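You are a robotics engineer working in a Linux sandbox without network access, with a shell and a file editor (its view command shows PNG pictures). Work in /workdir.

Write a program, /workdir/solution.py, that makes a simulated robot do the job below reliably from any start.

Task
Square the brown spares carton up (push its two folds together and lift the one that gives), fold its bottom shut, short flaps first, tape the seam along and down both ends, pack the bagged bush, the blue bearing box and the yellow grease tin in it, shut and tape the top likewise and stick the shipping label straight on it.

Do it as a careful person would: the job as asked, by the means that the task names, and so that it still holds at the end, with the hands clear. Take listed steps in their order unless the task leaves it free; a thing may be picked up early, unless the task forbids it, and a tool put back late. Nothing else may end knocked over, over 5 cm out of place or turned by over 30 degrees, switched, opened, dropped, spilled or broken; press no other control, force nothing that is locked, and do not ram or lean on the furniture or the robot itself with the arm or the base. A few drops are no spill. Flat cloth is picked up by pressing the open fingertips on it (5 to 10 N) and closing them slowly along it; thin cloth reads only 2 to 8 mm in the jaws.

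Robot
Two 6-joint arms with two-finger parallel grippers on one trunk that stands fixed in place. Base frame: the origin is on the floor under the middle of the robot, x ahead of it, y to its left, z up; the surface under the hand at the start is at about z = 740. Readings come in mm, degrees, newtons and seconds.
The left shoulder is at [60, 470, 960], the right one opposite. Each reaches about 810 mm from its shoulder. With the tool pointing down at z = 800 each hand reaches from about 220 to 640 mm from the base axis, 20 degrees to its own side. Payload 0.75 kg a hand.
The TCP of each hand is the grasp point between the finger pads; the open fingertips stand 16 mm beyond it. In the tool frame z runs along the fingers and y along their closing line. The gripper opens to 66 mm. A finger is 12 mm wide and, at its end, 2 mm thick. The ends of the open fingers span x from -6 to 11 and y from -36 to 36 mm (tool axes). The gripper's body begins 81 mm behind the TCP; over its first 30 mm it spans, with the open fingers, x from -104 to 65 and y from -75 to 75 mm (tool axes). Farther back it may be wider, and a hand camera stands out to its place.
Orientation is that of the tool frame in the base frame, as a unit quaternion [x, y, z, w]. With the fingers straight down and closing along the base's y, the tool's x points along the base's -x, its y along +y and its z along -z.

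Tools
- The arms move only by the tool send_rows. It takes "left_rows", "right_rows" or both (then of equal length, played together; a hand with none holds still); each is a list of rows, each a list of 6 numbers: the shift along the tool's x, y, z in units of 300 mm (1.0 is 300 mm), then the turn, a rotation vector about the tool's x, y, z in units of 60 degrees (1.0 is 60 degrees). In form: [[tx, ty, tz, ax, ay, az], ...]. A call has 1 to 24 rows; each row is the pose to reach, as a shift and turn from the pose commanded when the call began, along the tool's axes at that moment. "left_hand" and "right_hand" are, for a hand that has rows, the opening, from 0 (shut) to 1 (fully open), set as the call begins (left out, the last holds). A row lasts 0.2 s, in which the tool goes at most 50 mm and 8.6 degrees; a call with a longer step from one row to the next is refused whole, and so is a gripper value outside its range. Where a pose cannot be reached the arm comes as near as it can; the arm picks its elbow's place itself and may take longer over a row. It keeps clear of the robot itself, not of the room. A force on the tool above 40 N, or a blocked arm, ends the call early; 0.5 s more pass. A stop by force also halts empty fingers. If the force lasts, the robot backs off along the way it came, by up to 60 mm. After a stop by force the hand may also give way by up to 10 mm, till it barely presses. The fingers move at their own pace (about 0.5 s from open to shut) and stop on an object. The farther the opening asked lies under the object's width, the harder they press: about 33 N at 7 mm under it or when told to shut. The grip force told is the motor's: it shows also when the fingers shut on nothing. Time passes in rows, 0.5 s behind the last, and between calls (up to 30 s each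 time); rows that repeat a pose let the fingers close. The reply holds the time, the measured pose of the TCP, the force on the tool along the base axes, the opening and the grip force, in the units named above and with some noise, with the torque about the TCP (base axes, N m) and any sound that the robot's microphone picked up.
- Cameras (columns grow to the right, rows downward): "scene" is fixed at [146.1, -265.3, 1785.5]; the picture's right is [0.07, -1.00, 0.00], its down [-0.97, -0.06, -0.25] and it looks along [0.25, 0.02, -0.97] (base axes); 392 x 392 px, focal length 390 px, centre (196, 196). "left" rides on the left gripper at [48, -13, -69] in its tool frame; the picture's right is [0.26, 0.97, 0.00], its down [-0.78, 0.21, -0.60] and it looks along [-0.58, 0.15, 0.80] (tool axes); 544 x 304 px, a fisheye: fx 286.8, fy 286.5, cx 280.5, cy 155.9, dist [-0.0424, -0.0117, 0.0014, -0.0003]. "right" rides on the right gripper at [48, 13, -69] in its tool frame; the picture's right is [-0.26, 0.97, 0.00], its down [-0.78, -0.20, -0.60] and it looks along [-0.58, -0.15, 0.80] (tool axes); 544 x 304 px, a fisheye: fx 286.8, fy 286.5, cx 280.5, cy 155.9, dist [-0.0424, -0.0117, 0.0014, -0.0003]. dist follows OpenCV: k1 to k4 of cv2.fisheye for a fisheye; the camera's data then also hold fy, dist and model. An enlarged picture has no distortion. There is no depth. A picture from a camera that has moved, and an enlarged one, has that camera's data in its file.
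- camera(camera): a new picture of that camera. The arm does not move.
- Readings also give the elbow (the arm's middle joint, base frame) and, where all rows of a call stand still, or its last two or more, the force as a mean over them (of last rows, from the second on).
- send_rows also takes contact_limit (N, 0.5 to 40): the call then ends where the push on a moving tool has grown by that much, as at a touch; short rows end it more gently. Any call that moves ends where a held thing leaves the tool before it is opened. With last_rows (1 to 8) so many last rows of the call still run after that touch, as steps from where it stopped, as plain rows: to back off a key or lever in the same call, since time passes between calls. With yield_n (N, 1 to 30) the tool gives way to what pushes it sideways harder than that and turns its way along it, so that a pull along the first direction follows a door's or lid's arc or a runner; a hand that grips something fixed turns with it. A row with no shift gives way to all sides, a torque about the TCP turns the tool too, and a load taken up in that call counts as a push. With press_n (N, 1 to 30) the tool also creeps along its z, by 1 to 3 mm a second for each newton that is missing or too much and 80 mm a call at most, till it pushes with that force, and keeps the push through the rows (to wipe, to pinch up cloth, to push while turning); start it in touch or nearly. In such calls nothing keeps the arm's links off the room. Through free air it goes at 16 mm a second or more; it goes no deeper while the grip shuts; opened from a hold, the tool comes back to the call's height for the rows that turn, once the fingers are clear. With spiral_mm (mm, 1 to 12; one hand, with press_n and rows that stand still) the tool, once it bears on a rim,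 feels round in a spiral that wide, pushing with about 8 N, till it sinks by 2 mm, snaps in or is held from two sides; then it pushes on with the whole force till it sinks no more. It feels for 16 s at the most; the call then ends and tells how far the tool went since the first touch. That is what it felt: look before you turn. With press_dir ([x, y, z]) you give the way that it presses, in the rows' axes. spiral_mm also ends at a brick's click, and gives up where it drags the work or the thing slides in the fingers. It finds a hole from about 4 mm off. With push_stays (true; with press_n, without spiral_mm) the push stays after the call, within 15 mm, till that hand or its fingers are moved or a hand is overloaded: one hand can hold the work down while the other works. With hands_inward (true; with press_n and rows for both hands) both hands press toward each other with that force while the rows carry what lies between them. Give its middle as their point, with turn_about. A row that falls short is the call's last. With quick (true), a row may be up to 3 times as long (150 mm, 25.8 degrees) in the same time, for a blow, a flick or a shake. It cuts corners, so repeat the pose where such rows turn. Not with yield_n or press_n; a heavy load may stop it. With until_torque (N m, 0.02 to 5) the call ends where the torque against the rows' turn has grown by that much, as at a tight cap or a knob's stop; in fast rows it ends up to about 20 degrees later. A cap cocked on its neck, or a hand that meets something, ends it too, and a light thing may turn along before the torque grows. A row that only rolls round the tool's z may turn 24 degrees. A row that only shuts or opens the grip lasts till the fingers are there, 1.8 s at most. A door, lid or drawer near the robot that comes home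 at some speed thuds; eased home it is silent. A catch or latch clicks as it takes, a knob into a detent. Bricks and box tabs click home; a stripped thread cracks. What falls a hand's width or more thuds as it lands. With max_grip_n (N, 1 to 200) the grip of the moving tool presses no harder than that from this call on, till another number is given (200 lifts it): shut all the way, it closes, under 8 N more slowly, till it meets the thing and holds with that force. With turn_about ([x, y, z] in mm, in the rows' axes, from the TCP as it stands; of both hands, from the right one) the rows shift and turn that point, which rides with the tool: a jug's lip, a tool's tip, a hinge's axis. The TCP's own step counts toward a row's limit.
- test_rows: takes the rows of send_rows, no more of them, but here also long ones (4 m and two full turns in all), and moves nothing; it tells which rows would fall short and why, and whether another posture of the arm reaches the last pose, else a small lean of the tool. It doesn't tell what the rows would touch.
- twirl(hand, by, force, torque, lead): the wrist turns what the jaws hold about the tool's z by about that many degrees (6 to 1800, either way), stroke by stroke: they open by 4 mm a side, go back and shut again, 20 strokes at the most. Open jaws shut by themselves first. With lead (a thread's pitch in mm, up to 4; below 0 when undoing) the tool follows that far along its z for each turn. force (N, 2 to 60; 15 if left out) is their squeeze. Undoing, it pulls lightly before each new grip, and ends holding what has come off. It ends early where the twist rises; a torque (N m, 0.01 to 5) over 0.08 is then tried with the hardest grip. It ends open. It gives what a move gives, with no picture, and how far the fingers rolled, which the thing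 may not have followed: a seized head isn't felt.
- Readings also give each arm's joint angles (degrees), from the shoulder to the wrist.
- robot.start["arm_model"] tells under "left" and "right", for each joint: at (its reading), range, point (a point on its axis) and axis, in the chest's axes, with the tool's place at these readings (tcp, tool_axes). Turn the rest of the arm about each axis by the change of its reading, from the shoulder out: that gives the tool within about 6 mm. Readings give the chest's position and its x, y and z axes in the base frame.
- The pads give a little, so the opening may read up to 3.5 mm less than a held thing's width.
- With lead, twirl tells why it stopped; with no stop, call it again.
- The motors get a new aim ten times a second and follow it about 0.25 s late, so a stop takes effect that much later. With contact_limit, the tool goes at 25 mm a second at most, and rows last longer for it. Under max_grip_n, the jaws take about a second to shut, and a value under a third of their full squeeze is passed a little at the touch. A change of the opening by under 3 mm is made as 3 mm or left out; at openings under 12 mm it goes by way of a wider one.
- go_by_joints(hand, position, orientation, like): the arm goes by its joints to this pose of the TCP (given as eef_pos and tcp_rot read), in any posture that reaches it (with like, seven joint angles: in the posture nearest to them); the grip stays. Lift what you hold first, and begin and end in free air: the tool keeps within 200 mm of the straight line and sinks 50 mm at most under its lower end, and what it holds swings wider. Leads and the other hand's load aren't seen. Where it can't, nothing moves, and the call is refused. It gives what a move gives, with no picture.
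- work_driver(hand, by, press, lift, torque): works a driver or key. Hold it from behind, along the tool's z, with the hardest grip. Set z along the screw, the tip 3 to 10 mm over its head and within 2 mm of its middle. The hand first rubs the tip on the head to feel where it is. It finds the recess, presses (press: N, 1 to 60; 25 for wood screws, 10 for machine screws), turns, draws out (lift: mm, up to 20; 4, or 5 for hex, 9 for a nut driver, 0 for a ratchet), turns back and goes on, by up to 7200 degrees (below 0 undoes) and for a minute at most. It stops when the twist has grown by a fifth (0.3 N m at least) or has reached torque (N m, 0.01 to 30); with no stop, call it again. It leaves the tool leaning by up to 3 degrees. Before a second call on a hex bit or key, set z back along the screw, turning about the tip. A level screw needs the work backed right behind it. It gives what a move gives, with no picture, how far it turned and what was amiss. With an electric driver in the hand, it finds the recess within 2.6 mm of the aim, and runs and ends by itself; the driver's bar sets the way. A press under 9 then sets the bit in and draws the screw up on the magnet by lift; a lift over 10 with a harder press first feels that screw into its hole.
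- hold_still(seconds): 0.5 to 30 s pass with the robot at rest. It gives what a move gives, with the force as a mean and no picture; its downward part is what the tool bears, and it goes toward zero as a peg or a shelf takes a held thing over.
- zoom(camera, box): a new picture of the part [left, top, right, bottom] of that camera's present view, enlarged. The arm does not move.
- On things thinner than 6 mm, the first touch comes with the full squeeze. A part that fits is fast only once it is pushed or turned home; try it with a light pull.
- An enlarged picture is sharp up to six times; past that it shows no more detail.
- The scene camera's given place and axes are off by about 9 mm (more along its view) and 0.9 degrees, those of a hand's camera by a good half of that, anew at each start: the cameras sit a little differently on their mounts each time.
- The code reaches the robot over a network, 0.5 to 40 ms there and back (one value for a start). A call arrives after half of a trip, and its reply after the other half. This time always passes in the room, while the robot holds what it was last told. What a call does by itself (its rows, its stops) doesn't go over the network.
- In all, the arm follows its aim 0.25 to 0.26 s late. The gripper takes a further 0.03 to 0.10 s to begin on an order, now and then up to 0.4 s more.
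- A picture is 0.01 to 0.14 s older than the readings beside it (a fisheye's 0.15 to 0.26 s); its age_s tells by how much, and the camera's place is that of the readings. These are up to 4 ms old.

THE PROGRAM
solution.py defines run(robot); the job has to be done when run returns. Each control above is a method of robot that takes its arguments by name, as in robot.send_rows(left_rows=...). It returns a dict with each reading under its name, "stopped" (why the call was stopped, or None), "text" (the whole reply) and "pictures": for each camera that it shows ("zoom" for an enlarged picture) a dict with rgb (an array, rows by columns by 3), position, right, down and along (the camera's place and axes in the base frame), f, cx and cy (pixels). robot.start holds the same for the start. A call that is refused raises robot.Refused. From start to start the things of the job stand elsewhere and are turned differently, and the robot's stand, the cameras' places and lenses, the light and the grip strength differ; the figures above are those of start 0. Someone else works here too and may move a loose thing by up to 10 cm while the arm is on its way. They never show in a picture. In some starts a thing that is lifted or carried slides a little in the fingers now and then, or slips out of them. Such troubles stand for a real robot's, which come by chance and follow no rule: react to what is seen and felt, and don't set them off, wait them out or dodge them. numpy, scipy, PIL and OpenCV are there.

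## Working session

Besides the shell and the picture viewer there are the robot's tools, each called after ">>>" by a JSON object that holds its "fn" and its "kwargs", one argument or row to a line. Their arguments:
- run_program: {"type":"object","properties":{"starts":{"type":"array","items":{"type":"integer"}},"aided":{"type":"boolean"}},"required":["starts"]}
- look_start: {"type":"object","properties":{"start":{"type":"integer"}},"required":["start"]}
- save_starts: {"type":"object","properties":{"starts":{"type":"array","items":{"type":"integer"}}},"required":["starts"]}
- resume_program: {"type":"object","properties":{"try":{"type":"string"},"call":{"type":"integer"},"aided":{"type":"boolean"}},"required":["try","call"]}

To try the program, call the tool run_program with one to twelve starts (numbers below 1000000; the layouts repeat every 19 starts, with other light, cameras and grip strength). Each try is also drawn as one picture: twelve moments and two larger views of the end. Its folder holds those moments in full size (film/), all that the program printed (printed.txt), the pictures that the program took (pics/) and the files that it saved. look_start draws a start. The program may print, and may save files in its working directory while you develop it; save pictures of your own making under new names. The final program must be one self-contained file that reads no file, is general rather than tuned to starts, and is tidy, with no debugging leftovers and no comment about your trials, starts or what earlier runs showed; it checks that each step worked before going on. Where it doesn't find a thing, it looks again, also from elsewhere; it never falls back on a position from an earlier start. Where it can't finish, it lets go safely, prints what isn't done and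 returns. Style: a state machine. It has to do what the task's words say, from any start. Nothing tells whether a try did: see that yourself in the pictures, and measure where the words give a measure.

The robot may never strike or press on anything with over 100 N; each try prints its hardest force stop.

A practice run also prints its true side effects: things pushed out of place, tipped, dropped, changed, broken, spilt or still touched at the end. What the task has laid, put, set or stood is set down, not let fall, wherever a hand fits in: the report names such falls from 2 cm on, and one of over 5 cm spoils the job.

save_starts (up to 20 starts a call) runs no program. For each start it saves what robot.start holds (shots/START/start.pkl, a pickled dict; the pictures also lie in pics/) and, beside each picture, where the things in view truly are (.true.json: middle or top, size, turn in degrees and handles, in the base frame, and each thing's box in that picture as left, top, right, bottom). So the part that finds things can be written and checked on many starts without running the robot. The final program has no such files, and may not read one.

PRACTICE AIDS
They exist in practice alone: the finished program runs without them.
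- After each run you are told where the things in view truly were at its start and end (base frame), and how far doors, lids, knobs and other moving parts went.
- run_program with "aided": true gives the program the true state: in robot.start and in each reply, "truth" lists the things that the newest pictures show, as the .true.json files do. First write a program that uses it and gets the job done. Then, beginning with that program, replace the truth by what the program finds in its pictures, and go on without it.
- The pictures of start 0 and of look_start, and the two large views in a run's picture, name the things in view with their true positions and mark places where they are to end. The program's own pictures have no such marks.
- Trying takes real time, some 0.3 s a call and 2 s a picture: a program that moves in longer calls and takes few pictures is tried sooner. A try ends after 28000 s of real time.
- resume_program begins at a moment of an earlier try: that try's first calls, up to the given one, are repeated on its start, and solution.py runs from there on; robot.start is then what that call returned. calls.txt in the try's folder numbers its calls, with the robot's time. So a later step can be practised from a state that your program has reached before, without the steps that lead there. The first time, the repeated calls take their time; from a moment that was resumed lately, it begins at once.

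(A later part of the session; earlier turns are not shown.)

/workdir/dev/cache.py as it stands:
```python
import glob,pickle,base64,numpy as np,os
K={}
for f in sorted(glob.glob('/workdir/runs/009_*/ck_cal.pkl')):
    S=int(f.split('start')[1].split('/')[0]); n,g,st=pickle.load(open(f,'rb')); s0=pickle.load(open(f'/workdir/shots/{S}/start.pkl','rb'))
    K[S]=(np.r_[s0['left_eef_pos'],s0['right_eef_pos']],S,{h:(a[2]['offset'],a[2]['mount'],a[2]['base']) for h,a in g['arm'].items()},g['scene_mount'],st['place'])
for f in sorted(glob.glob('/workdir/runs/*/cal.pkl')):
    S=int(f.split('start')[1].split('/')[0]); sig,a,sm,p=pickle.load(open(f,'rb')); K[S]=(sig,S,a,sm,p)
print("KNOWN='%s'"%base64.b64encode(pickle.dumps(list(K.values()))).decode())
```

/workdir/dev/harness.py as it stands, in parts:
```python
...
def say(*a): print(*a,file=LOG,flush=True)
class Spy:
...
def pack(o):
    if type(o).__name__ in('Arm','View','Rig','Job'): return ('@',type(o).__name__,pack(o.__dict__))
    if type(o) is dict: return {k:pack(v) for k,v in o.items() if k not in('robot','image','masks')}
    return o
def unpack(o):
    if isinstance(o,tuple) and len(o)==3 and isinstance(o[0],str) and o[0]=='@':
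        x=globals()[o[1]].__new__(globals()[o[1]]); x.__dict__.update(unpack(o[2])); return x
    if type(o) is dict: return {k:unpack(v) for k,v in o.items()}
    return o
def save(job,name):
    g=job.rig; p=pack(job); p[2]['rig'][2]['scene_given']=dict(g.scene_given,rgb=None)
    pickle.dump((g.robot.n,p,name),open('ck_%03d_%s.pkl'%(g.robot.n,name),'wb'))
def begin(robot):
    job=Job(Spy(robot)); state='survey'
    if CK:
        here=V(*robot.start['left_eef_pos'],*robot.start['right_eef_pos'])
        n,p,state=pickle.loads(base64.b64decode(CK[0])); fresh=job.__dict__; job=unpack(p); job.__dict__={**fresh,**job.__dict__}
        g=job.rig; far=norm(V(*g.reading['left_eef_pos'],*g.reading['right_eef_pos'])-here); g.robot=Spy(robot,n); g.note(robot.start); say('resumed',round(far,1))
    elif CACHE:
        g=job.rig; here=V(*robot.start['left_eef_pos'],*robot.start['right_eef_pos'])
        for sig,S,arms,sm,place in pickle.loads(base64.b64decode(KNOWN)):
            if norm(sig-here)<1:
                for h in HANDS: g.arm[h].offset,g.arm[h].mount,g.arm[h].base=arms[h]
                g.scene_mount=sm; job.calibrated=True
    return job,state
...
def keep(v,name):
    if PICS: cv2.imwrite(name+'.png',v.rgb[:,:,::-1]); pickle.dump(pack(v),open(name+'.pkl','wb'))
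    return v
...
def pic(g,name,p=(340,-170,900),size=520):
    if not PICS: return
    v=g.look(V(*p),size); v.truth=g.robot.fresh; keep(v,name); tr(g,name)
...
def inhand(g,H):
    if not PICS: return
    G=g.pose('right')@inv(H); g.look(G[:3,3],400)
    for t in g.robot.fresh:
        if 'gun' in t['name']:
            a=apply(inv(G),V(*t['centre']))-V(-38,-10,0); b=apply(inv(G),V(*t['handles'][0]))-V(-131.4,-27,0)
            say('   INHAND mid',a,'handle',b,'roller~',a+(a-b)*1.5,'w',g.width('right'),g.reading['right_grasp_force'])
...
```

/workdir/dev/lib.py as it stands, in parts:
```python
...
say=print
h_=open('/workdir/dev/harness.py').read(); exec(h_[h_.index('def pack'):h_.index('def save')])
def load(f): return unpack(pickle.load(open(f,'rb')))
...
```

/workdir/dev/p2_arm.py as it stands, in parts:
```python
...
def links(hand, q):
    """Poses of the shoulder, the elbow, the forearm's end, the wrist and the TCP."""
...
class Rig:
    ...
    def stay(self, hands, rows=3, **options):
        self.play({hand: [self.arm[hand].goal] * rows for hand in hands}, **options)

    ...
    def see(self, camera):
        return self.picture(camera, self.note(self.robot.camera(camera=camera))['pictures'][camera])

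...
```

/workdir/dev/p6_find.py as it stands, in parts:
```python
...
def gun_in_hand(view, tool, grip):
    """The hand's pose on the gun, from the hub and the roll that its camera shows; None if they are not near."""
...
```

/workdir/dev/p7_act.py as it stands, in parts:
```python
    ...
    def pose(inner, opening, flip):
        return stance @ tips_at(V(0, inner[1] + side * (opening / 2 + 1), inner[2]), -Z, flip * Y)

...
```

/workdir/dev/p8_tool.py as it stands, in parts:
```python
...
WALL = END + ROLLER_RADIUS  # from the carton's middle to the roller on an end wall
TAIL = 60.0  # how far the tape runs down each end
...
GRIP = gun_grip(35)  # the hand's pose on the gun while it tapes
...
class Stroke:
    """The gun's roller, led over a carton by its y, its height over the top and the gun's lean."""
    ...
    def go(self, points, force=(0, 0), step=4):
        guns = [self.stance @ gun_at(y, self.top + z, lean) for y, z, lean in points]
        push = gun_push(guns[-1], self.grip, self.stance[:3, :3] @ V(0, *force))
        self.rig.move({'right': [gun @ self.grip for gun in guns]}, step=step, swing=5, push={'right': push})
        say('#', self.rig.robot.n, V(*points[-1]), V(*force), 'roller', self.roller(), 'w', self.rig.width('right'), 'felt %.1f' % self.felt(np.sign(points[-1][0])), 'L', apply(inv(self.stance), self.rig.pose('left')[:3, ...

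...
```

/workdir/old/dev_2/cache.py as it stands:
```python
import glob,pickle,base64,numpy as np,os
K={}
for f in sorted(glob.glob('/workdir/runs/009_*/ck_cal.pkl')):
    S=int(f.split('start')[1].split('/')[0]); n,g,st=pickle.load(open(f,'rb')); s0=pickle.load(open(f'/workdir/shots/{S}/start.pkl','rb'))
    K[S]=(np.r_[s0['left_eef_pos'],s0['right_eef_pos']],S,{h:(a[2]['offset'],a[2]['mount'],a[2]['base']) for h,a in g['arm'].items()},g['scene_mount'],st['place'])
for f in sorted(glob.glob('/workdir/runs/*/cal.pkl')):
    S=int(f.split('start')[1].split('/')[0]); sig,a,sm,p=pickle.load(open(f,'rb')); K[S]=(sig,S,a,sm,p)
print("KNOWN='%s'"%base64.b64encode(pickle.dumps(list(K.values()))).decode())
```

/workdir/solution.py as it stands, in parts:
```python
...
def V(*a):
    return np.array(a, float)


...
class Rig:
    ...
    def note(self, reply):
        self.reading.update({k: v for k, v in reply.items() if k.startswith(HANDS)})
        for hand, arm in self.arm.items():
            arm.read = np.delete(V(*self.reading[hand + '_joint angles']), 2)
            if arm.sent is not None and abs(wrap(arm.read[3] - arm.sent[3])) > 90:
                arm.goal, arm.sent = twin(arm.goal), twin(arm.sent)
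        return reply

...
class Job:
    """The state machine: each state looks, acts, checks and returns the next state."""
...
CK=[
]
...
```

```bash
cd /workdir && python3 - <<'EOF'
p='dev/harness.py'; s=open(p).read()
s=s.replace("n,p,state=pickle.loads(base64.b64decode(CK[0]));","n,p,state=min((pickle.loads(base64.b64decode(c)) for c in CK),key=lambda c:norm(V(*c[1][2]['rig'][2]['reading']['left_eef_pos'],*c[1][2]['rig'][2]['reading']['right_eef_pos'],*c[1][2]['rig'][2]['scene_given']['position'])-np.r_[here,robot.start['pictures']['scene']['position'] if 'scene' in robot.start.get('pictures',{}) else c[1][2]['rig'][2]['scene_given']['position']]));")
open(p,'w').write(s)
EOF
cat > dev/mk.sh <<'EOF'
#!/bin/bash
# mk.sh ['python lines'] [checkpoint.pkl ...]
cd /workdir; cat dev/p[0-9]_*.py dev/harness.py > solution.py
X="$1"; shift
echo "CK=[" >> solution.py; for f in "$@"; do echo "'$(base64 -w0 $f)'," >> solution.py; done; echo "]" >> solution.py
python3 dev/cache.py >> solution.py; if [ -f "$X" ]; then cat "$X"; else echo "$X"; fi >> solution.py; python3 -m py_compile solution.py
EOF
grep -n "def begin" -A8 dev/harness.py | cut -c1-150; dev/mk.sh "STOP_AT=lambda job,name: sum(job.troubles.values())>job.__dict__.setdefault('t0',sum(job.troubles.values()))" runs/056_start13/ck_096_fold_longs.pkl runs/056_start14/ck_062_square.pkl; ls -la solution.py
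```

```text
32:def begin(robot):
33-    job=Job(Spy(robot)); state='survey'
34-    if CK:
35-        here=V(*robot.start['left_eef_pos'],*robot.start['right_eef_pos'])
36-        n,p,state=min((pickle.loads(base64.b64decode(c)) for c in CK),key=lambda c:norm(V(*c[1][2]['rig'][2]['reading']['left_eef_pos'],*c[1][2]['r
37-        g=job.rig; far=norm(V(*g.reading['left_eef_pos'],*g.reading['right_eef_pos'])-here); g.robot=Spy(robot,n); g.note(robot.start); say('resume
38-    elif CACHE:
39-        g=job.rig; here=V(*robot.start['left_eef_pos'],*robot.start['right_eef_pos'])
40-        for sig,S,arms,sm,place in pickle.loads(base64.b64decode(KNOWN)):
-rw-r--r-- 1 agent agent 138832 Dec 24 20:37 solution.py
```

>>> {"fn": "resume_program", "kwargs": {
  "try": "056_start13",
  "call": 96,
  "aided": true
}}

```text
start 13: the program crashed; ended at 147 s after 0 calls; force stops 0; side effects: none; picture: runs/057_start13/film.png
truly, at the start (base frame, mm): brown spares carton middle [370.0, -145.0, 742.0], turned -90.0 degrees; bagged bush middle [369.0, 117.0, 760.0], turned 138.0 degrees; brown spares carton inside top [325.0, -145.0, 828.0], turned -90.0 degrees; blue bearing box middle [284.0, 238.0, 751.0], turned -159.0 degrees; yellow grease tin middle [261.0, 49.0, 755.0], turned -103.0 degrees; shipping label middle [500.0, 80.0, 815.0], turned -90.0 degrees; label feeder middle [526.0, 80.0, 777.0], turned -90.0 degrees; brown spares carton left bottom flap middle [280.0, -110.0, 749.0], turned to 0.0 degrees (shut 90.0, open 0.0); brown spares carton left wall middle [370.0, -110.0, 749.0], turned to 2.0 degrees (shut 90.0, open 0.0); brown spares carton front bottom flap middle [276.0, -145.0, 742.0], turned to 0.0 degrees (shut 90.0, open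 0.0); brown spares carton left top flap middle [460.0, -110.0, 749.0], turned to 0.0 degrees (shut 90.0, open 0.0); brown spares carton back bottom flap middle [276.0, -315.0, 752.0], turned to 0.0 degrees (shut 90.0, open 0.0); brown spares carton back wall middle [370.0, -315.0, 752.0], turned to 178.0 degrees (shut 90.0, open 0.0); brown spares carton front top flap middle [464.0, -145.0, 742.0], turned to 0.0 degrees (shut 90.0, open 0.0); brown spares carton back top flap middle [464.0, -315.0, 752.0], turned to 0.0 degrees (shut 90.0, open 0.0)
truly, at the end (base frame, mm): brown spares carton middle [281.0, -230.0, 876.0], turned -57.0 degrees; bagged bush middle [369.0, 117.0, 760.0], turned 138.0 degrees; brown spares carton inside top [354.0, -182.0, 921.0], turned -57.0 degrees; blue bearing box middle [284.0, 238.0, 751.0], turned -159.0 degrees; yellow grease tin middle [261.0, 49.0, 755.0], turned -103.0 degrees; shipping label middle [500.0, 80.0, 815.0], turned -90.0 degrees; red tape gun middle [399.0, -566.0, 769.0], turned 10.0 degrees; green tote tag middle [270.0, 655.0, 783.0], turned -90.0 degrees; brown spares carton right wall middle [422.0, -287.0, 876.0], turned to 87.7 degrees (shut 90.0, open 0.0); brown spares carton right bottom flap middle [400.0, -250.0, 921.0], turned to 93.6 degrees (shut 90.0, open 0.0); cross divider middle [435.0, 618.0, 768.0], turned 0.0 degrees; brown spares carton front bottom flap middle [281.0, -229.0, 970.0], turned to 0.1 degrees (shut 90.0, open 0.0); cross divider middle [435.0, 666.0, 768.0], turned 0.0 degrees; brown spares carton right top flap middle [422.0, -287.0, 787.0], turned to -0.0 degrees (shut 90.0, open 0.0); divider stand middle [383.0, 690.0, 753.0], turned -90.0 degrees; cross divider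 middle [435.0, 714.0, 768.0], turned 0.0 degrees
truly, parts that move: brown spares carton left bottom flap turns from 90 (shut) to 0 (open) degrees: 0 at the start, 0 to 172 on the way, 89 at the end; brown spares carton left wall turns from 90 (shut) to 0 (open) degrees: 2 at the start, 2 to 135 on the way, 87.7 at the end; brown spares carton front bottom flap turns from 90 (shut) to 0 (open) degrees: 0 at the start, 0 to 0.2 on the way, 0.1 at the end; brown spares carton left top flap turns from 90 (shut) to 0 (open) degrees: 0 at the start, 0 to 0 on the way, 0 at the end; brown spares carton back bottom flap turns from 90 (shut) to 0 (open) degrees: 0 at the start, -0.1 to 1 on the way, 1 at the end; brown spares carton back wall turns from 90 (shut) to 0 (open) degrees: 178 at the start, 45 to 178 on the way, 92.3 at the end; brown spares carton front top flap turns from 90 (shut) to 0 (open) degrees: 0 at the start, -0.1 to 1.5 on the way, 0 at the end; brown spares carton back top flap turns from 90 (shut) to 0 (open) degrees: 0 at the start, 0 to 1.8 on the way, 1.3 at the end
Traceback (most recent call last):
  File "solution.py", line 2322, in run
    job,name=begin(robot); state=getattr(job,name); g=job.rig
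             ~~~~~^^^^^^^
  File "solution.py", line 2269, in begin
    job=Job(Spy(robot)); state='survey'
  File "solution.py", line 1753, in __init__
    self.rig = Rig(robot)
               ~~~^^^^^^^
  File "solution.py", line 220, in __init__
    self.scene_given = robot.start['pictures']['scene']
                       ~~~~~~~~~~~~~~~~~~~~~~~^^^^^^^^^
KeyError: 'scene'
```

>>> {"fn": "resume_program", "kwargs": {
  "try": "056_start14",
  "call": 62,
  "aided": true
}}

```text
start 14: the program crashed; ended at 78 s after 0 calls; force stops 0; side effects: none; picture: runs/058_start14/film.png
truly, at the start (base frame, mm): brown spares carton middle [402.0, -238.0, 742.0], turned -99.0 degrees; bagged bush middle [594.0, -177.0, 760.0], turned 57.0 degrees; brown spares carton inside top [358.0, -231.0, 828.0], turned -99.0 degrees; blue bearing box middle [340.0, -8.0, 751.0], turned 168.0 degrees; yellow grease tin middle [468.0, 214.0, 755.0], turned 127.0 degrees; shipping label middle [540.0, 14.0, 815.0], turned -103.0 degrees; brown spares carton left wall middle [407.0, -203.0, 749.0], turned to 2.0 degrees (shut 90.0, open 0.0); brown spares carton back wall middle [376.0, -406.0, 752.0], turned to 178.0 degrees (shut 90.0, open 0.0); brown spares carton front top flap middle [495.0, -252.0, 742.0], turned to 0.0 degrees (shut 90.0, open 0.0); brown spares carton left top flap middle [496.0, -217.0, 749.0], turned to 0.0 degrees (shut 90.0, open 0.0); brown spares carton back top flap middle [469.0, -420.0, 752.0], turned to 0.0 degrees (shut 90.0, open 0.0); brown spares carton front bottom flap middle [309.0, -224.0, 742.0], turned to 0.0 degrees (shut 90.0, open 0.0); brown spares carton left bottom flap middle [318.0, -190.0, 749.0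], turned to 0.0 degrees (shut 90.0, open 0.0); brown spares carton back bottom flap middle [283.0, -392.0, 752.0], turned to 0.0 degrees (shut 90.0, open 0.0); label feeder middle [565.0, 8.0, 777.0], turned -103.0 degrees; carton leaflet middle [787.0, -298.0, 873.0], turned -92.0 degrees
truly, at the end (base frame, mm): brown spares carton middle [379.0, -221.0, 742.0], turned -81.0 degrees; bagged bush middle [594.0, -177.0, 760.0], turned 57.0 degrees; brown spares carton inside top [335.0, -228.0, 829.0], turned -81.0 degrees; blue bearing box middle [302.0, 45.0, 751.0], turned 105.0 degrees; yellow grease tin middle [468.0, 214.0, 755.0], turned 127.0 degrees; shipping label middle [540.0, 14.0, 815.0], turned -103.0 degrees; green tote tag middle [320.0, 605.0, 783.0], turned -90.0 degrees; cross divider middle [485.0, 568.0, 768.0], turned 0.0 degrees; cross divider middle [485.0, 616.0, 768.0], turned 0.0 degrees; divider stand middle [433.0, 640.0, 753.0], turned -90.0 degrees; cross divider middle [485.0, 664.0, 768.0], turned 0.0 degrees; red tape gun middle [463.0, -631.0, 769.0], turned 19.0 degrees
truly, parts that move: brown spares carton left wall turns from 90 (shut) to 0 (open) degrees: 2 at the start, 2 to 2 on the way, 2 at the end; brown spares carton back wall turns from 90 (shut) to 0 (open) degrees: 178 at the start, 178 to 178 on the way, 178 at the end; brown spares carton front top flap turns from 90 (shut) to 0 (open) degrees: 0 at the start, 0 to 0 on the way, 0 at the end; brown spares carton left top flap turns from 90 (shut) to 0 (open) degrees: 0 at the start, 0 to 0 on the way, 0 at the end; brown spares carton back top flap turns from 90 (shut) to 0 (open) degrees: 0 at the start, 0 to 0 on the way, 0 at the end; brown spares carton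 front bottom flap turns from 90 (shut) to 0 (open) degrees: 0 at the start, 0 to 0 on the way, -0 at the end; brown spares carton left bottom flap turns from 90 (shut) to 0 (open) degrees: 0 at the start, 0 to 0.3 on the way, 0.3 at the end; brown spares carton back bottom flap turns from 90 (shut) to 0 (open) degrees: 0 at the start, 0 to 0 on the way, 0 at the end
Traceback (most recent call last):
  File "solution.py", line 2322, in run
    job,name=begin(robot); state=getattr(job,name); g=job.rig
             ~~~~~^^^^^^^
  File "solution.py", line 2269, in begin
    job=Job(Spy(robot)); state='survey'
  File "solution.py", line 1753, in __init__
    self.rig = Rig(robot)
               ~~~^^^^^^^
  File "solution.py", line 220, in __init__
    self.scene_given = robot.start['pictures']['scene']
                       ~~~~~~~~~~~~~~~~~~~~~~~^^^^^^^^^
KeyError: 'scene'
```

```bash
cd /workdir && python3 - <<'EOF'
p='dev/harness.py'; s=open(p).read()
i=s.index("def begin(robot):"); j=s.index("    elif CACHE:")
s=s[:i]+'''def begin(robot):
    global Rig
    real=Rig
    if CK: Rig=lambda robot: None
    job=Job(Spy(robot)); state='survey'; Rig=real
    if CK:
        sig=lambda r: V(*r['left_eef_pos'],*r['right_eef_pos'],*r['left_joint angles'],*r['right_joint angles'],*V(*r['left_force']),*V(*r['right_force']))
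        here=sig(robot.start)
        n,p,state=min((pickle.loads(base64.b64decode(c)) for c in CK),key=lambda c:norm(sig(c[1][2]['rig'][2]['reading'])-here)+1000*(abs(c[1][2].get('t',robot.start['t'])-robot.start['t'])>3))
        fresh=job.__dict__; job=unpack(p); job.__dict__={**fresh,**job.__dict__}
        g=job.rig; far=norm(sig(g.reading)-here); g.robot=Spy(robot,n); g.note(robot.start); say('resumed',state,n,round(far,1))
'''+s[j:]
s=s.replace("g=job.rig; p=pack(job);","g=job.rig; job.t=g.robot.t; p=pack(job);")
open(p,'w').write(s)
EOF
cat > dev/first.py <<'EOF'
STOP_AT=lambda job,name: sum(job.troubles.values())>job.__dict__.setdefault('t0',sum(job.troubles.values()))
EOF
dev/mk.sh dev/first.py runs/056_start13/ck_096_fold_longs.pkl runs/056_start14/ck_062_square.pkl
cd tmp && python3 - <<'EOF'
import runpy,pickle
m=runpy.run_path('/workdir/solution.py')
for f in ('056_start13/ck_096_fold_longs.pkl','056_start14/ck_062_square.pkl'):
    n,p,st=pickle.load(open('/workdir/runs/'+f,'rb'))
    class R: start=dict(p[2]['rig'][2]['reading'],t=1); Refused=Exception
    job,s=m['begin'](R()); print(s,job.rig.robot.n)
EOF
```

```text
fold_longs 96
square 62
```

>>> {"fn": "resume_program", "kwargs": {
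  "try": "056_start13",
  "call": 96,
  "aided": true
}}

```text
start 13: the program ran to its end; ended at 213 s after 39 calls; force stops 0; side effects: none; picture: runs/059_start13/film.png
truly, at the start (base frame, mm): brown spares carton middle [370.0, -145.0, 742.0], turned -90.0 degrees; bagged bush middle [369.0, 117.0, 760.0], turned 138.0 degrees; brown spares carton inside top [325.0, -145.0, 828.0], turned -90.0 degrees; blue bearing box middle [284.0, 238.0, 751.0], turned -159.0 degrees; yellow grease tin middle [261.0, 49.0, 755.0], turned -103.0 degrees; shipping label middle [500.0, 80.0, 815.0], turned -90.0 degrees; label feeder middle [526.0, 80.0, 777.0], turned -90.0 degrees; brown spares carton left bottom flap middle [280.0, -110.0, 749.0], turned to 0.0 degrees (shut 90.0, open 0.0); brown spares carton left wall middle [370.0, -110.0, 749.0], turned to 2.0 degrees (shut 90.0, open 0.0); brown spares carton front bottom flap middle [276.0, -145.0, 742.0], turned to 0.0 degrees (shut 90.0, open 0.0); brown spares carton left top flap middle [460.0, -110.0, 749.0], turned to 0.0 degrees (shut 90.0, open 0.0); brown spares carton back bottom flap middle [276.0, -315.0, 752.0], turned to 0.0 degrees (shut 90.0, open 0.0); brown spares carton back wall middle [370.0, -315.0, 752.0], turned to 178.0 degrees (shut 90.0, open 0.0); brown spares carton front top flap middle [464.0, -145.0, 742.0], turned to 0.0 degrees (shut 90.0, open 0.0); brown spares carton back top flap middle [464.0, -315.0, 752.0], turned to 0.0 degrees (shut 90.0, open 0.0)
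truly, at the end (base frame, mm): brown spares carton middle [286.0, -229.0, 876.0], turned -56.0 degrees; bagged bush middle [369.0, 117.0, 760.0], turned 138.0 degrees; brown spares carton inside top [357.0, -180.0, 921.0], turned -56.0 degrees; blue bearing box middle [284.0, 238.0, 751.0], turned -159.0 degrees; yellow grease tin middle [261.0, 49.0, 755.0], turned -103.0 degrees; shipping label middle [500.0, 80.0, 815.0], turned -90.0 degrees; green tote tag middle [270.0, 655.0, 783.0], turned -90.0 degrees; cross divider middle [435.0, 618.0, 768.0], turned 0.0 degrees; cross divider middle [435.0, 666.0, 768.0], turned 0.0 degrees; divider stand middle [383.0, 690.0, 753.0], turned -90.0 degrees; cross divider middle [435.0, 714.0, 768.0], turned 0.0 degrees
truly, parts that move: brown spares carton left bottom flap turns from 90 (shut) to 0 (open) degrees: 0 at the start, 0 to 90.2 on the way, 89.5 at the end; brown spares carton left wall turns from 90 (shut) to 0 (open) degrees: 2 at the start, 2 to 87.9 on the way, 87.7 at the end; brown spares carton front bottom flap turns from 90 (shut) to 0 (open) degrees: 0 at the start, 0 to 90.3 on the way, 53.4 at the end; brown spares carton left top flap turns from 90 (shut) to 0 (open) degrees: 0 at the start, 0 to 0 on the way, 0 at the end; brown spares carton back bottom flap turns from 90 (shut) to 0 (open) degrees: 0 at the start, 0 to 90.3 on the way, 53.4 at the end; brown spares carton back wall turns from 90 (shut) to 0 (open) degrees: 178 at the start, 92.1 to 178 on the way, 92.3 at the end; brown spares carton front top flap turns from 90 (shut) to 0 (open) degrees: 0 at the start, -1 to 1.8 on the way, 1.7 at the end; brown spares carton back top flap turns from 90 (shut) to 0 (open) degrees: 0 at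 the start, -0.3 to 2.6 on the way, -0.3 at the end
tape: stopped in row 12 (right hand): the held thing left the tool; the commanded pose is now the measured one
Not done: shut and tape its bottom; pack the bagged bush; pack the blue bearing box; pack the yellow grease tin; shut and tape its top; stick the label on
```

>>> {"fn": "resume_program", "kwargs": {
  "try": "056_start14",
  "call": 62,
  "aided": true
}}

```text
start 14: the program ran to its end; ended at 464 s after 210 calls; force stops 1, the hardest at 40 N; side effects: none; picture: runs/060_start14/film.png
truly, at the start (base frame, mm): brown spares carton middle [402.0, -238.0, 742.0], turned -99.0 degrees; bagged bush middle [594.0, -177.0, 760.0], turned 57.0 degrees; brown spares carton inside top [358.0, -231.0, 828.0], turned -99.0 degrees; blue bearing box middle [340.0, -8.0, 751.0], turned 168.0 degrees; yellow grease tin middle [468.0, 214.0, 755.0], turned 127.0 degrees; shipping label middle [540.0, 14.0, 815.0], turned -103.0 degrees; brown spares carton left wall middle [407.0, -203.0, 749.0], turned to 2.0 degrees (shut 90.0, open 0.0); brown spares carton back wall middle [376.0, -406.0, 752.0], turned to 178.0 degrees (shut 90.0, open 0.0); brown spares carton front top flap middle [495.0, -252.0, 742.0], turned to 0.0 degrees (shut 90.0, open 0.0); brown spares carton left top flap middle [496.0, -217.0, 749.0], turned to 0.0 degrees (shut 90.0, open 0.0); brown spares carton back top flap middle [469.0, -420.0, 752.0], turned to 0.0 degrees (shut 90.0, open 0.0); brown spares carton front bottom flap middle [309.0, -224.0, 742.0], turned to 0.0 degrees (shut 90.0, open 0.0); brown spares carton left bottom flap middle [318.0, -190.0, 749.0], turned to 0.0 degrees (shut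 90.0, open 0.0); brown spares carton back bottom flap middle [283.0, -392.0, 752.0], turned to 0.0 degrees (shut 90.0, open 0.0); label feeder middle [565.0, 8.0, 777.0], turned -103.0 degrees; carton leaflet middle [787.0, -298.0, 873.0], turned -92.0 degrees
truly, at the end (base frame, mm): brown spares carton middle [459.0, -142.0, 792.0], turned -61.0 degrees; bagged bush middle [595.0, -180.0, 760.0], turned 57.0 degrees; brown spares carton inside top [383.0, -185.0, 748.0], turned -61.0 degrees; blue bearing box middle [411.0, -170.0, 756.0], turned 164.0 degrees; yellow grease tin middle [468.0, 214.0, 755.0], turned 127.0 degrees; shipping label middle [540.0, 14.0, 815.0], turned -103.0 degrees; red tape gun middle [467.0, -627.0, 769.0], turned 19.0 degrees
truly, parts that move: brown spares carton left wall turns from 90 (shut) to 0 (open) degrees: 2 at the start, 2 to 135.1 on the way, 87.8 at the end; brown spares carton back wall turns from 90 (shut) to 0 (open) degrees: 178 at the start, 45 to 178 on the way, 92.2 at the end; brown spares carton front top flap turns from 90 (shut) to 0 (open) degrees: 0 at the start, -0.1 to 1.5 on the way, 1.4 at the end; brown spares carton left top flap turns from 90 (shut) to 0 (open) degrees: 0 at the start, 0 to 0 on the way, -0 at the end; brown spares carton back top flap turns from 90 (shut) to 0 (open) degrees: 0 at the start, -0.1 to 2.4 on the way, -0 at the end; brown spares carton front bottom flap turns from 90 (shut) to 0 (open) degrees: 0 at the start, 0 to 90.3 on the way, 90.1 at the end; brown spares carton left bottom flap turns from 90 (shut) to 0 (open) degrees: 0 at the start, 0 to 172 on the way, 89.9 at the end; brown spares carton back bottom flap turns from 90 (shut) to 0 (open) degrees: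 0 at the start, -0.2 to 90.3 on the way, 90.1 at the end
pack: stopped (right hand): the force on the tool passed its limit at 40 N (the readings are from after the stop); the commanded pose is now the measured one
Not done: pack the bagged bush; pack the yellow grease tin; shut and tape its top; stick the label on
```

```bash
cd /workdir && grep -vE "^CHOSE" runs/059_start13/log.txt | cut -c1-170; echo; grep -vE "^CHOSE|STANCE \[|TRUTH" runs/060_start14/log.txt | cut -c1-170
```

```text
resumed fold_longs 96 2.4
== fold_longs #96 t 0
   STANCE [ 351.3 -182.3] 33.4 share 0.96 400
   stance err [-2.   1.7  0.4]
   TRUTH  carton@[ 281 -230  876] y-57.0 t90 pe gun@[ 399 -566  769] y10.0 t0
   long 10 lag [-6.8 -2.6] extra [0. 0.] [77.9 11.1 63.9] [-83.1  47.2  59.7]
   long 30 lag [ 0.5 -3.3] extra [-1.  -0.4] [63.3 10.7 50.7] [-60.2  47.2  48.2]
   long 50 lag [ 8.3 -4.8] extra [-0.9 -1. ] [56.9  9.9 39.6] [-42.8  47.6  34.2]
   long 50 lag [-6.1 -5.3] extra [ 0.5 -1. ] [42.3 12.2 32.8] [-42.3  47.5  34. ]
   long 70 lag [-6.  -4.3] extra [-0.5 -1. ] [31.5 12.6 16.3] [-29.7  48.7  18.9]
   long 90 lag [-2.3 -0.6] extra [-1. -1.] [27.1 12.6  0.5] [-20.   48.8   2.4]
#108 longs l p [ 362 -150  946] e [ 3.7  5.3 -2.3] F [-1  2  7] w 0.0 q [ 67  47  49 -11  41  15]
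#108 longs r p [ 314 -162  945] e [ 1.4 -0.5 -0.6] F [-2 -2 11] w 0.0 q [  26   16  110   56   74 -122]
#112 hold l p [ 304 -101  946] e [ 4.6  3.3 -2.4] F [ 1  1 14] w 65.8 q [ 70  31  78 -19  29  26]
#112 hold r p [ 296 -232 1021] e [-2.7 -0.8 -4.6] F [1 1 0] w 0.0 q [  18    2  112   51   88 -118]
== take_gun #112 t 169
   GUN [ 433. -547.] 10
   gun -35 (340, -580, 960) 71 41
#120 at r p [ 365 -587  759] e [-1.5 -1.2  0.6] F [-5  1 12] w 45.1 q [-36  23 145 117  27  21]
== tape #125 t 198
   gun in hand: roller [ 0.3 -2.9 -1.3]
   INHAND mid [ 3.8  7.  -2.4] handle [ 3.3  6.8 -2.9] roller~ [ 4.4  7.4 -1.6] w 21.8 28.3
  STOP #130 stopped in row 12 (right hand): the held thing left the tool; the commanded pose is now the measured one
TROUBLE tape stopped in row 12 (right hand): the held thing left the tool; the commanded pose is now the measured one | order:249 < play:303 < move:278 < go:1584 < run:16
== check_tape #135 t 213
END t 213 calls 135 ['shut and tape its bottom', 'pack the bagged bush', 'pack the blue bearing box', 'pack the yellow grease tin', 'shut and tape its top', 'stick the la

resumed square 62 2.5
== square #62 t 0
   folds [ -0.3 126.1   3.7] [  -1.2 -284.6   12.5]
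   20N [  0.6 124.8   4.4] [  -1.8 -284.    30.4]
   up [ -1.7 122.5   4.6] [   0.7 -273.5   76.3]
#78 98 l p [ 364 -125  757] e [ 3.3  2.5 -2.4] F [ 1  2 -4] w 36.0 q [ 59  59  68  70  16 -86]
#78 98 r p [ 399 -361  921] e [ 0.  -4.  -1.4] F [ 0 -6  7] w 36.0 q [ 30  11 107 -24  74 -58]
#80 alone r p [ 397 -351  920] e [-2.7  5.6 -2.6] F [ 0 -1  5] w 36.0 q [ 31  11 107 -23  73 -58]
#81 135 r p [ 382 -263  873] e [-1.4 -1.7 -1.5] F [-3 -4  5] w 36.0 q [ 45  25  97 -24  78 -44]
#82 pressed r p [ 380 -255  872] e [-2.9  5.5 -2.6] F [  0 -11  26] w 36.0 q [ 45  26  97 -24  78 -44]
TUBE [ 379.8 -252.9    9.2   83.7]
== stand_up #87 t 122
#93 squeeze l p [ 363 -123  867] e [5.2 0.1 6.5] F [-3 15  0] w 0.0 q [ 56  47  80 -68 -30 -84]
#93 squeeze r p [ 401 -403  859] e [-1.2 -1.3 -0.5] F [  4 -15  -2] w 50.1 q [-22  39 119  74  91 -52]
#95 turned l p [348 -50 910] e [ 4.6 -1.2  6.8] F [-5  9  0] w 0.0 q [ 52  32 100 -66 -35   1]
#95 turned r p [ 483 -295  897] e [-0.3 -4.8 -1.4] F [  2 -10   0] w 50.1 q [  1  52  67  60 109  69]
== fold_shorts #98 t 144
   stance err [-4.3 -1.3 -0.3]
#107 shorts l p [ 347 -134  949] e [-3.2 -0.3  4.5] F [-1  0  4] w 30.0 q [ 67  43  55 -10  42  12]
#107 shorts r p [ 417 -245  942] e [ 1.8 -5.2 -1.6] F [2 0 4] w 30.0 q [25 16 93 16 73 80]
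== crease_shorts #108 t 161
   stance err [-4.  -0.2 -0. ]
#114 down r p [ 330 -102  923] e [-4.1  1.2 -2.1] F [-1  2  6] w 65.7 q [53 23 85  0 72 22]
  STOP #116 stopped in row 2 (right hand): the held thing left the tool; the commanded pose is now the measured one
#117 pinch r p [322 -82 918] e [0.5 1.  6.6] F [-2 -4 -1] w 6.3 q [56 24 83  0 71 24]
   stance err [-4.  -1.9  0.3]
#123 down r p [ 444 -259  922] e [ 1.1 -4.6 -2.8] F [ 1 -1  5] w 65.7 q [28 20 90  0 70 -5]
  STOP #125 stopped in row 2 (right hand): the held thing left the tool; the commanded pose is now the measured one
#126 pinch r p [ 455 -273  915] e [-0.9  1.6  2.6] F [-3  0 -1] w 6.6 q [26 20 90  0 68 -7]
== ready_gun #127 t 195
   stance err [-3.8 -2.9  0.1]
   GUN [ 493. -608.] 19 err [-2.1  1.8 -0.3]
   gun -35 (340, -520, 960) 43 35
== fold_longs #132 t 201
   stance err [-4.3 -3.   0.1]
   long 10 lag [-6.9 -1.2] extra [0. 0.] [77.  11.8 67.7] [-84.   48.   62.5]
   long 30 lag [-7.9 -3.2] extra [-1.  -0.2] [53.1 11.9 51.2] [-59.6  47.8  49.4]
   long 50 lag [ 3.8 -3.7] extra [-1.  -0.7] [49.  11.2 40.4] [-43.1  47.7  35.4]
   long 70 lag [-3.1 -5. ] extra [-0.4 -1. ] [31.4 12.1 19.5] [-30.1  48.9  18. ]
   long 90 lag [-1.5 -1.2] extra [-0.9 -1. ] [20.9 11.7  1.5] [-20.8  49.7   1.7]
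#143 longs l p [ 391 -152  946] e [-1.   1.3 -1.5] F [ 1 -2  6] w 0.0 q [ 65  49  48 -15  36  18]
#143 longs r p [ 347 -163  945] e [ 0.3 -0.1 -1.2] F [-2 -1 11] w 0.0 q [  24   22  100   55   80 -122]
#147 hold l p [ 332 -103  945] e [ 1.3  2.4 -1.8] F [ 0 -1 14] w 65.7 q [ 69  33  77 -28  25  34]
#147 hold r p [ 335 -235 1024] e [-1.  -2.3 -2. ] F [ 2  2 -2] w 0.0 q [  15    9  102   50   93 -118]
== take_gun #147 t 224
   GUN [ 493. -608.] 19
   gun -35 (340, -520, 960) 43 35
#153 at r p [ 431 -658  758] e [-2.3 -1.1  0.5] F [-5  2  8] w 45.0 q [-41  31 122  76  30  53]
== tape #158 t 250
   gun in hand: roller [ 3.  -4.   4.4]
   INHAND mid [ 3.2  4.3 -4.7] handle [ 2.8  2.7 -4.4] roller~ [ 3.9  6.7 -5.2] w 21.9 33.1
# 163 [-165.7  -60.   -35. ] [0. 0.] roller [   0.1 -165.3  -58.7] w 21.9 felt -0.4 L [  1.  97. 204.]
# 164 [-141.7  -60.   -35. ] [0. 0.] roller [   0.2 -142.7  -59.8] w 21.9 felt -0.3 L [  1.  97. 204.]
# 165 [-135.7  -60.   -35. ] [5. 0.] roller [   1.5 -132.7  -59.1] w 21.9 felt 3.0 L [  1.  97. 204.]
# 166 [-135.7  -60.   -35. ] [7.5 0. ] roller [   0.9 -131.8  -58.5] w 21.9 felt 4.1 L [  2.  97. 204.]
# 167 [-135.7  -60.   -35. ] [9. 0.] roller [   1.2 -130.5  -57.1] w 21.9 felt 5.4 L [  0.  97. 205.]
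# 168 [-135.7  -40.   -35. ] [9. 0.] roller [  -1.  -127.   -39.8] w 22.2 felt 5.5 L [  0.  97. 205.]
# 169 [-135.7  -20.   -35. ] [9. 0.] roller [  -1.1 -125.6  -17.4] w 22.2 felt 5.2 L [  0.  97. 206.]
# 170 [-135.7   -4.   -35. ] [9. 0.] roller [  -1.4 -123.8   -0.2] w 22.2 felt 4.5 L [  1.  97. 206.]
# 171 [-135.7   -4.   -35. ] [10.1  0. ] roller [  -1.5 -122.7    0.7] w 22.2 felt 5.2 L [  1.  96. 207.]
# 173 [-115.   19.   10.] [0. 0.] roller [   3.5 -116.4   24. ] w 21.9 felt 0.0 L [  1.  97. 205.]
# 174 [-115.   14.   10.] [ 0. -8.] roller [  -5.2 -114.9   11.1] w 21.9 felt -0.1 L [  1.  97. 205.]
# 175 [10.  11.1 18. ] [ 0. -8.] roller [-2.3  3.1  9. ] w 21.9 felt -2.1 L [  1.  97. 205.]
# 181 [105.   11.1  50. ] [ 0. -7.] roller [ -3.4 105.7   5.1] w 21.9 felt -4.0 L [ 66.  96. 204.]
# 182 [121.   11.1  57. ] [ 0. -6.] roller [ -3.1 122.1   4. ] w 21.9 felt -3.9 L [ 66.  96. 204.]
# 183 [141.7 -14.   62. ] [0. 0.] roller [ -1.2 142.6 -11. ] w 21.9 felt -0.0 L [ 66.  95. 204.]
# 184 [135.7 -14.   62. ] [-5.  0.] roller [ -2.2 139.7 -16.7] w 21.9 felt 4.8 L [ 66.  96. 203.]
# 185 [135.7 -14.   62. ] [-5.7  0. ] roller [ -1.8 138.9 -17.2] w 21.9 felt 4.8 L [ 66.  96. 203.]
# 186 [135.7 -14.   62. ] [-6.4  0. ] roller [ -1.7 138.5 -15.9] w 22.2 felt 5.3 L [ 66.  96. 203.]
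# 187 [135.7 -30.   62. ] [-6.4  0. ] roller [ -1.8 136.2 -28. ] w 22.2 felt 5.0 L [ 66.  96. 204.]
# 188 [135.7 -45.   62. ] [-6.4  0. ] roller [ -2.4 135.3 -40.6] w 22.5 felt 5.1 L [ 66.  96. 204.]
# 189 [135.7 -60.   62. ] [-6.4  0. ] roller [ -2.2 135.7 -55.2] w 22.5 felt 4.9 L [ 66.  96. 204.]
# 191 [150.5 -55.   22. ] [-3.  0.] roller [  1.  145.7 -50.7] w 22.5 felt 0.7 L [ 66.  96. 204.]
# 193 [184.5 -55.   55. ] [0. 0.] roller [ -0.6 184.6 -53.8] w 22.5 felt -0.1 L [ 66.  96. 204.]
# 194 [174.5  50.   30. ] [0. 0.] roller [  0.3 174.5  47.9] w 22.5 felt -0.4 L [ 67.  96. 204.]
# 195 [-190.7   45.     0. ] [0. 0.] roller [  -0.3 -194.    46. ] w 21.9 felt 0.1 L [ 67.  96. 204.]
== return_gun #195 t 331
#200 down r p [ 432 -655  758] e [-1.4  1.7  0. ] F [-5  3  6] w 21.9 q [-41  31 122  76  30  53]
== check_tape #203 t 354
   stance err [-3.3 -1.7  0.2]
TAPE [100. 100. 100.]
== turn_over #213 t 365
   stance err [-3.3 -1.6  0.3]
#222 squeeze l p [298 -73 855] e [-1.9 -3.2  3.9] F [-11  14   0] w 0.0 q [  72   37  104   23  -32 -106]
#222 squeeze r p [ 466 -297  851] e [ 0.4 -2.  -2.2] F [ 12 -11  -1] w 50.1 q [   1   53   76   59  102 -152]
#225 turned l p [317 -66 853] e [ 1.9 -1.6  4.9] F [-7 10  0] w 0.0 q [ 69  38 104  19 -32  77]
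#225 turned r p [ 457 -312  847] e [-0.4 -4.6 -1.6] F [  3 -10   0] w 50.1 q [-1 44 89 57 90 25]
== pack #228 t 396
   stance err [-2.8 -2.5  0.5]
CARRY right bagged bush 999
CARRY right blue bearing box 83 [ 79.  38.  77. -24.  57.  77.] [ 34.   7.  92.  17.  63. -45.]
   ITEM blue b [298.  45.] err [-3.7 -0.4] 0 z [740.0, 762.0] tilt 0
CARRY right blue bearing box 85 [ 80.  38.  77. -24.  57.  78.] [ 34.   7.  92.  17.  63. -45.]
   ITEM blue b [297.  41.] err [-4.8 -3.7] 0 z [740.0, 762.0] tilt 0
#240 at r p [296  40 765] e [-0.9 -0.9  1.7] F [-1  0  1] w 65.7 q [ 71  49  74 -26  46  73]
#246 down r p [ 408 -175  774] e [1.  0.2 5.3] F [-3 -2  9] w 51.3 q [ 34  30 110  37  25 -72]
   ITEM blue b [ 407. -174.] err [-4.2 -4.4] 1 z [744.0, 769.0] tilt 3
== pack #251 t 432
   stance err [-3.9 -2.2  0.5]
CARRY right bagged bush 999
CARRY right yellow grease tin 999
   ITEM bagged [ 591. -178.] err [-3.1 -0.5] 0 z [740.0, 780.0] tilt 0
CARRY right bagged bush 999
CARRY right bagged bush 63 [ 80.  38.  80. -31.  54.  83.] [  36.   19.   75.   23.  102. -126.]
CARRY right bagged bush 79 [ 39.  55.  41. -14.  78.  72.] [63. 41. 68. -1. 56.  5.]
ASIDE bagged bush right [ 590.9 -177.5] [316.  44.]
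   ITEM bagged [ 591. -177.] err [-2.9  0.4] 0 z [740.0, 780.0] tilt 0
#260 at r p [ 591 -179  767] e [-2.2 -0.9 -3.5] F [-3 -2  0] w 66.0 q [ 33  63  44 -14  67  68]
  STOP #263 stopped (right hand): the force on the tool passed its limit at 40 N (the readings are from after the stop); the commanded pose is now the measured one
TROUBLE pack stopped (right hand): the force on the tool passed its limit at 40 N (the readings are from after the stop); the commanded pose is now the measured one | ord
#267 down r p [ 593 -180  767] e [ 0.2 -2.   0. ] F [-1 -1  0] w 41.1 q [ 32  63  43 -14  68  68]
== pack #272 t 464
END t 464 calls 272 ['pack the bagged bush', 'pack the yellow grease tin', 'shut and tape its top', 'stick the label on'] {'make_room': 1, 'pack': 1}
```

```bash
cd /workdir && ls runs/059_start13/film runs/060_start14/film; sed -n '/^12[5-9] \|^13[0-9] /p' runs/059_start13/calls.txt;  sed -n '/^25[6-9] \|^26[0-9] /p' runs/060_start14/calls.txt; grep -E "CHOSE|TRAVEL" runs/060_start14/log.txt | tail -5; grep TROUBLE runs/060_start14/log.txt | cut -c150-400;  python3 - <<'EOF'
import cv2,numpy as np
a=cv2.imread('runs/059_start13/film.png'); b=cv2.imread('runs/060_start14/film.png')
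cv2.imwrite('tmp/a.png',np.vstack([a[400:],b[400:]]))
EOF
```

```text
runs/059_start13/film:
00_147s.png
01_155s.png
02_155s.png
03_164s.png
04_173s.png
05_173s.png
06_182s.png
07_182s.png
08_194s.png
09_206s.png
10_206s.png
11_213s.png

runs/060_start14/film:
00_78s.png
01_95s.png
02_113s.png
03_127s.png
04_155s.png
05_185s.png
06_221s.png
07_263s.png
08_314s.png
09_351s.png
10_412s.png
11_464s.png
125 198.5 s send_rows
126 199.3 s send_rows
127 199.3 s camera
128 199.6 s zoom
129 200.7 s send_rows
130 204.2 s send_rows
131 205.5 s send_rows
132 207.3 s send_rows
133 209.3 s go_by_joints
134 211.0 s send_rows
135 213.1 s go_by_joints
256 438.7 s camera
257 440.1 s send_rows
258 441.0 s send_rows
259 441.9 s send_rows
260 443.2 s send_rows
261 445.0 s send_rows
262 446.9 s send_rows
263 448.1 s go_by_joints
264 450.2 s send_rows
265 451.4 s go_by_joints
266 452.9 s send_rows
267 454.9 s send_rows
268 456.2 s send_rows
269 458.1 s send_rows
CHOSE right look_from.make [90.   0.3 -0.5 -1. ] 5 [  0.   5.  99. -15.  80.   9.]
CHOSE left look_from.make [30.   0.6 -0.8 -0.7] 3 [70.  8. 97. -5. 40.  8.]
CHOSE right look_from.make [60.  -0.   1.2 -0.7] 9 [-18.  34.  92.  68. 104.  10.]
CHOSE turn (26, (22, 0, 90), array([  73.,   25.,  111.,   31.,  -27., -114.])) (38, (-15, 15, -25, -1), array([  -1.,   47.,   72.,   60.,  109., -144.]))
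CHOSE right Job.put_down.<lambda> [] 26 [ 39.  55.  41. -14.  79.  72.]
he measured one | order:249 < jump:329 < travel:711 < carry:1878 < set_aside:1890 < pack:2107
```

View /workdir/tmp/a.png

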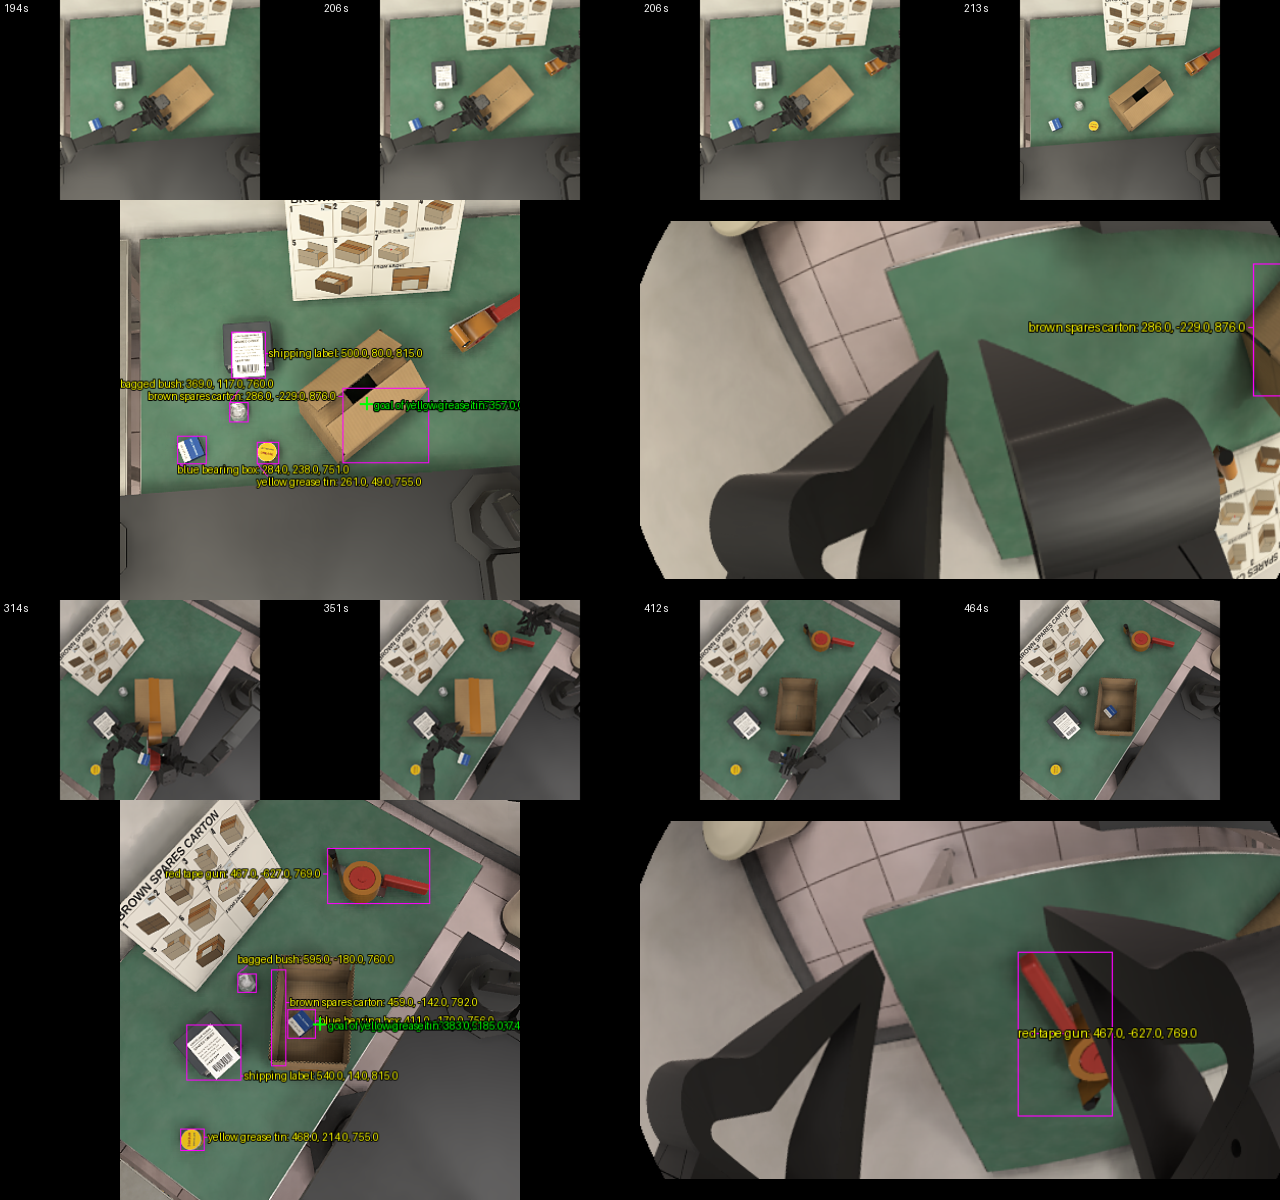

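```bash
cd /workdir && cat > tmp/x.py <<'EOF'
def tape(self):
    rig=self.rig
    rig.stay(['right'],1); seen=gun_in_hand(rig.see('right'), rig.pose('right'), GRIP); inhand(rig,seen)
    s=Stroke(rig,self.stance,self.top,seen)
    rig.stay(['left'], push={'left': -16 * Z})
    for i,t in enumerate((0.25,0.5,0.7,0.85,1)):
        try: s.go([V(-WALL-55,45,0)*(1-t)+V(-WALL-30,-TAIL,-35)*t],step=15)
        except Trouble as e: say('T',e,rig.robot.text); keep(rig.see('right'),'r%d'%i); pic(rig,'s%d'%i,(480,-420,850),600); return None
        say(rig.robot.t); keep(rig.see('right'),'r%d'%i); pic(rig,'s%d'%i,(480,-420,850),600)
    rig.robot.hold_still(seconds=15); say(rig.robot.text)
    return None
Job.tape=tape
EOF
dev/mk.sh tmp/x.py runs/059_start13/ck_125_tape.pkl; python3 - <<'EOF'
exec(open('/workdir/dev/lib.py').read())
for q in ([39,55,41,-14,78,72],[63,41,68,-1,56,5]):
    print([T[:3,3].round() for T in links('right',V(*q))])
EOF
```

```text
[array([  60., -470.,  960.]), array([ 278., -294., 1083.]), array([ 509., -106., 1052.]), array([ 509., -106., 1052.]), array([ 556., -129.,  859.])]
[array([  60., -470.,  960.]), array([ 170., -255., 1147.]), array([ 299.,   -2., 1050.]), array([ 299.,   -2., 1050.]), array([325.,  43., 857.])]
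```

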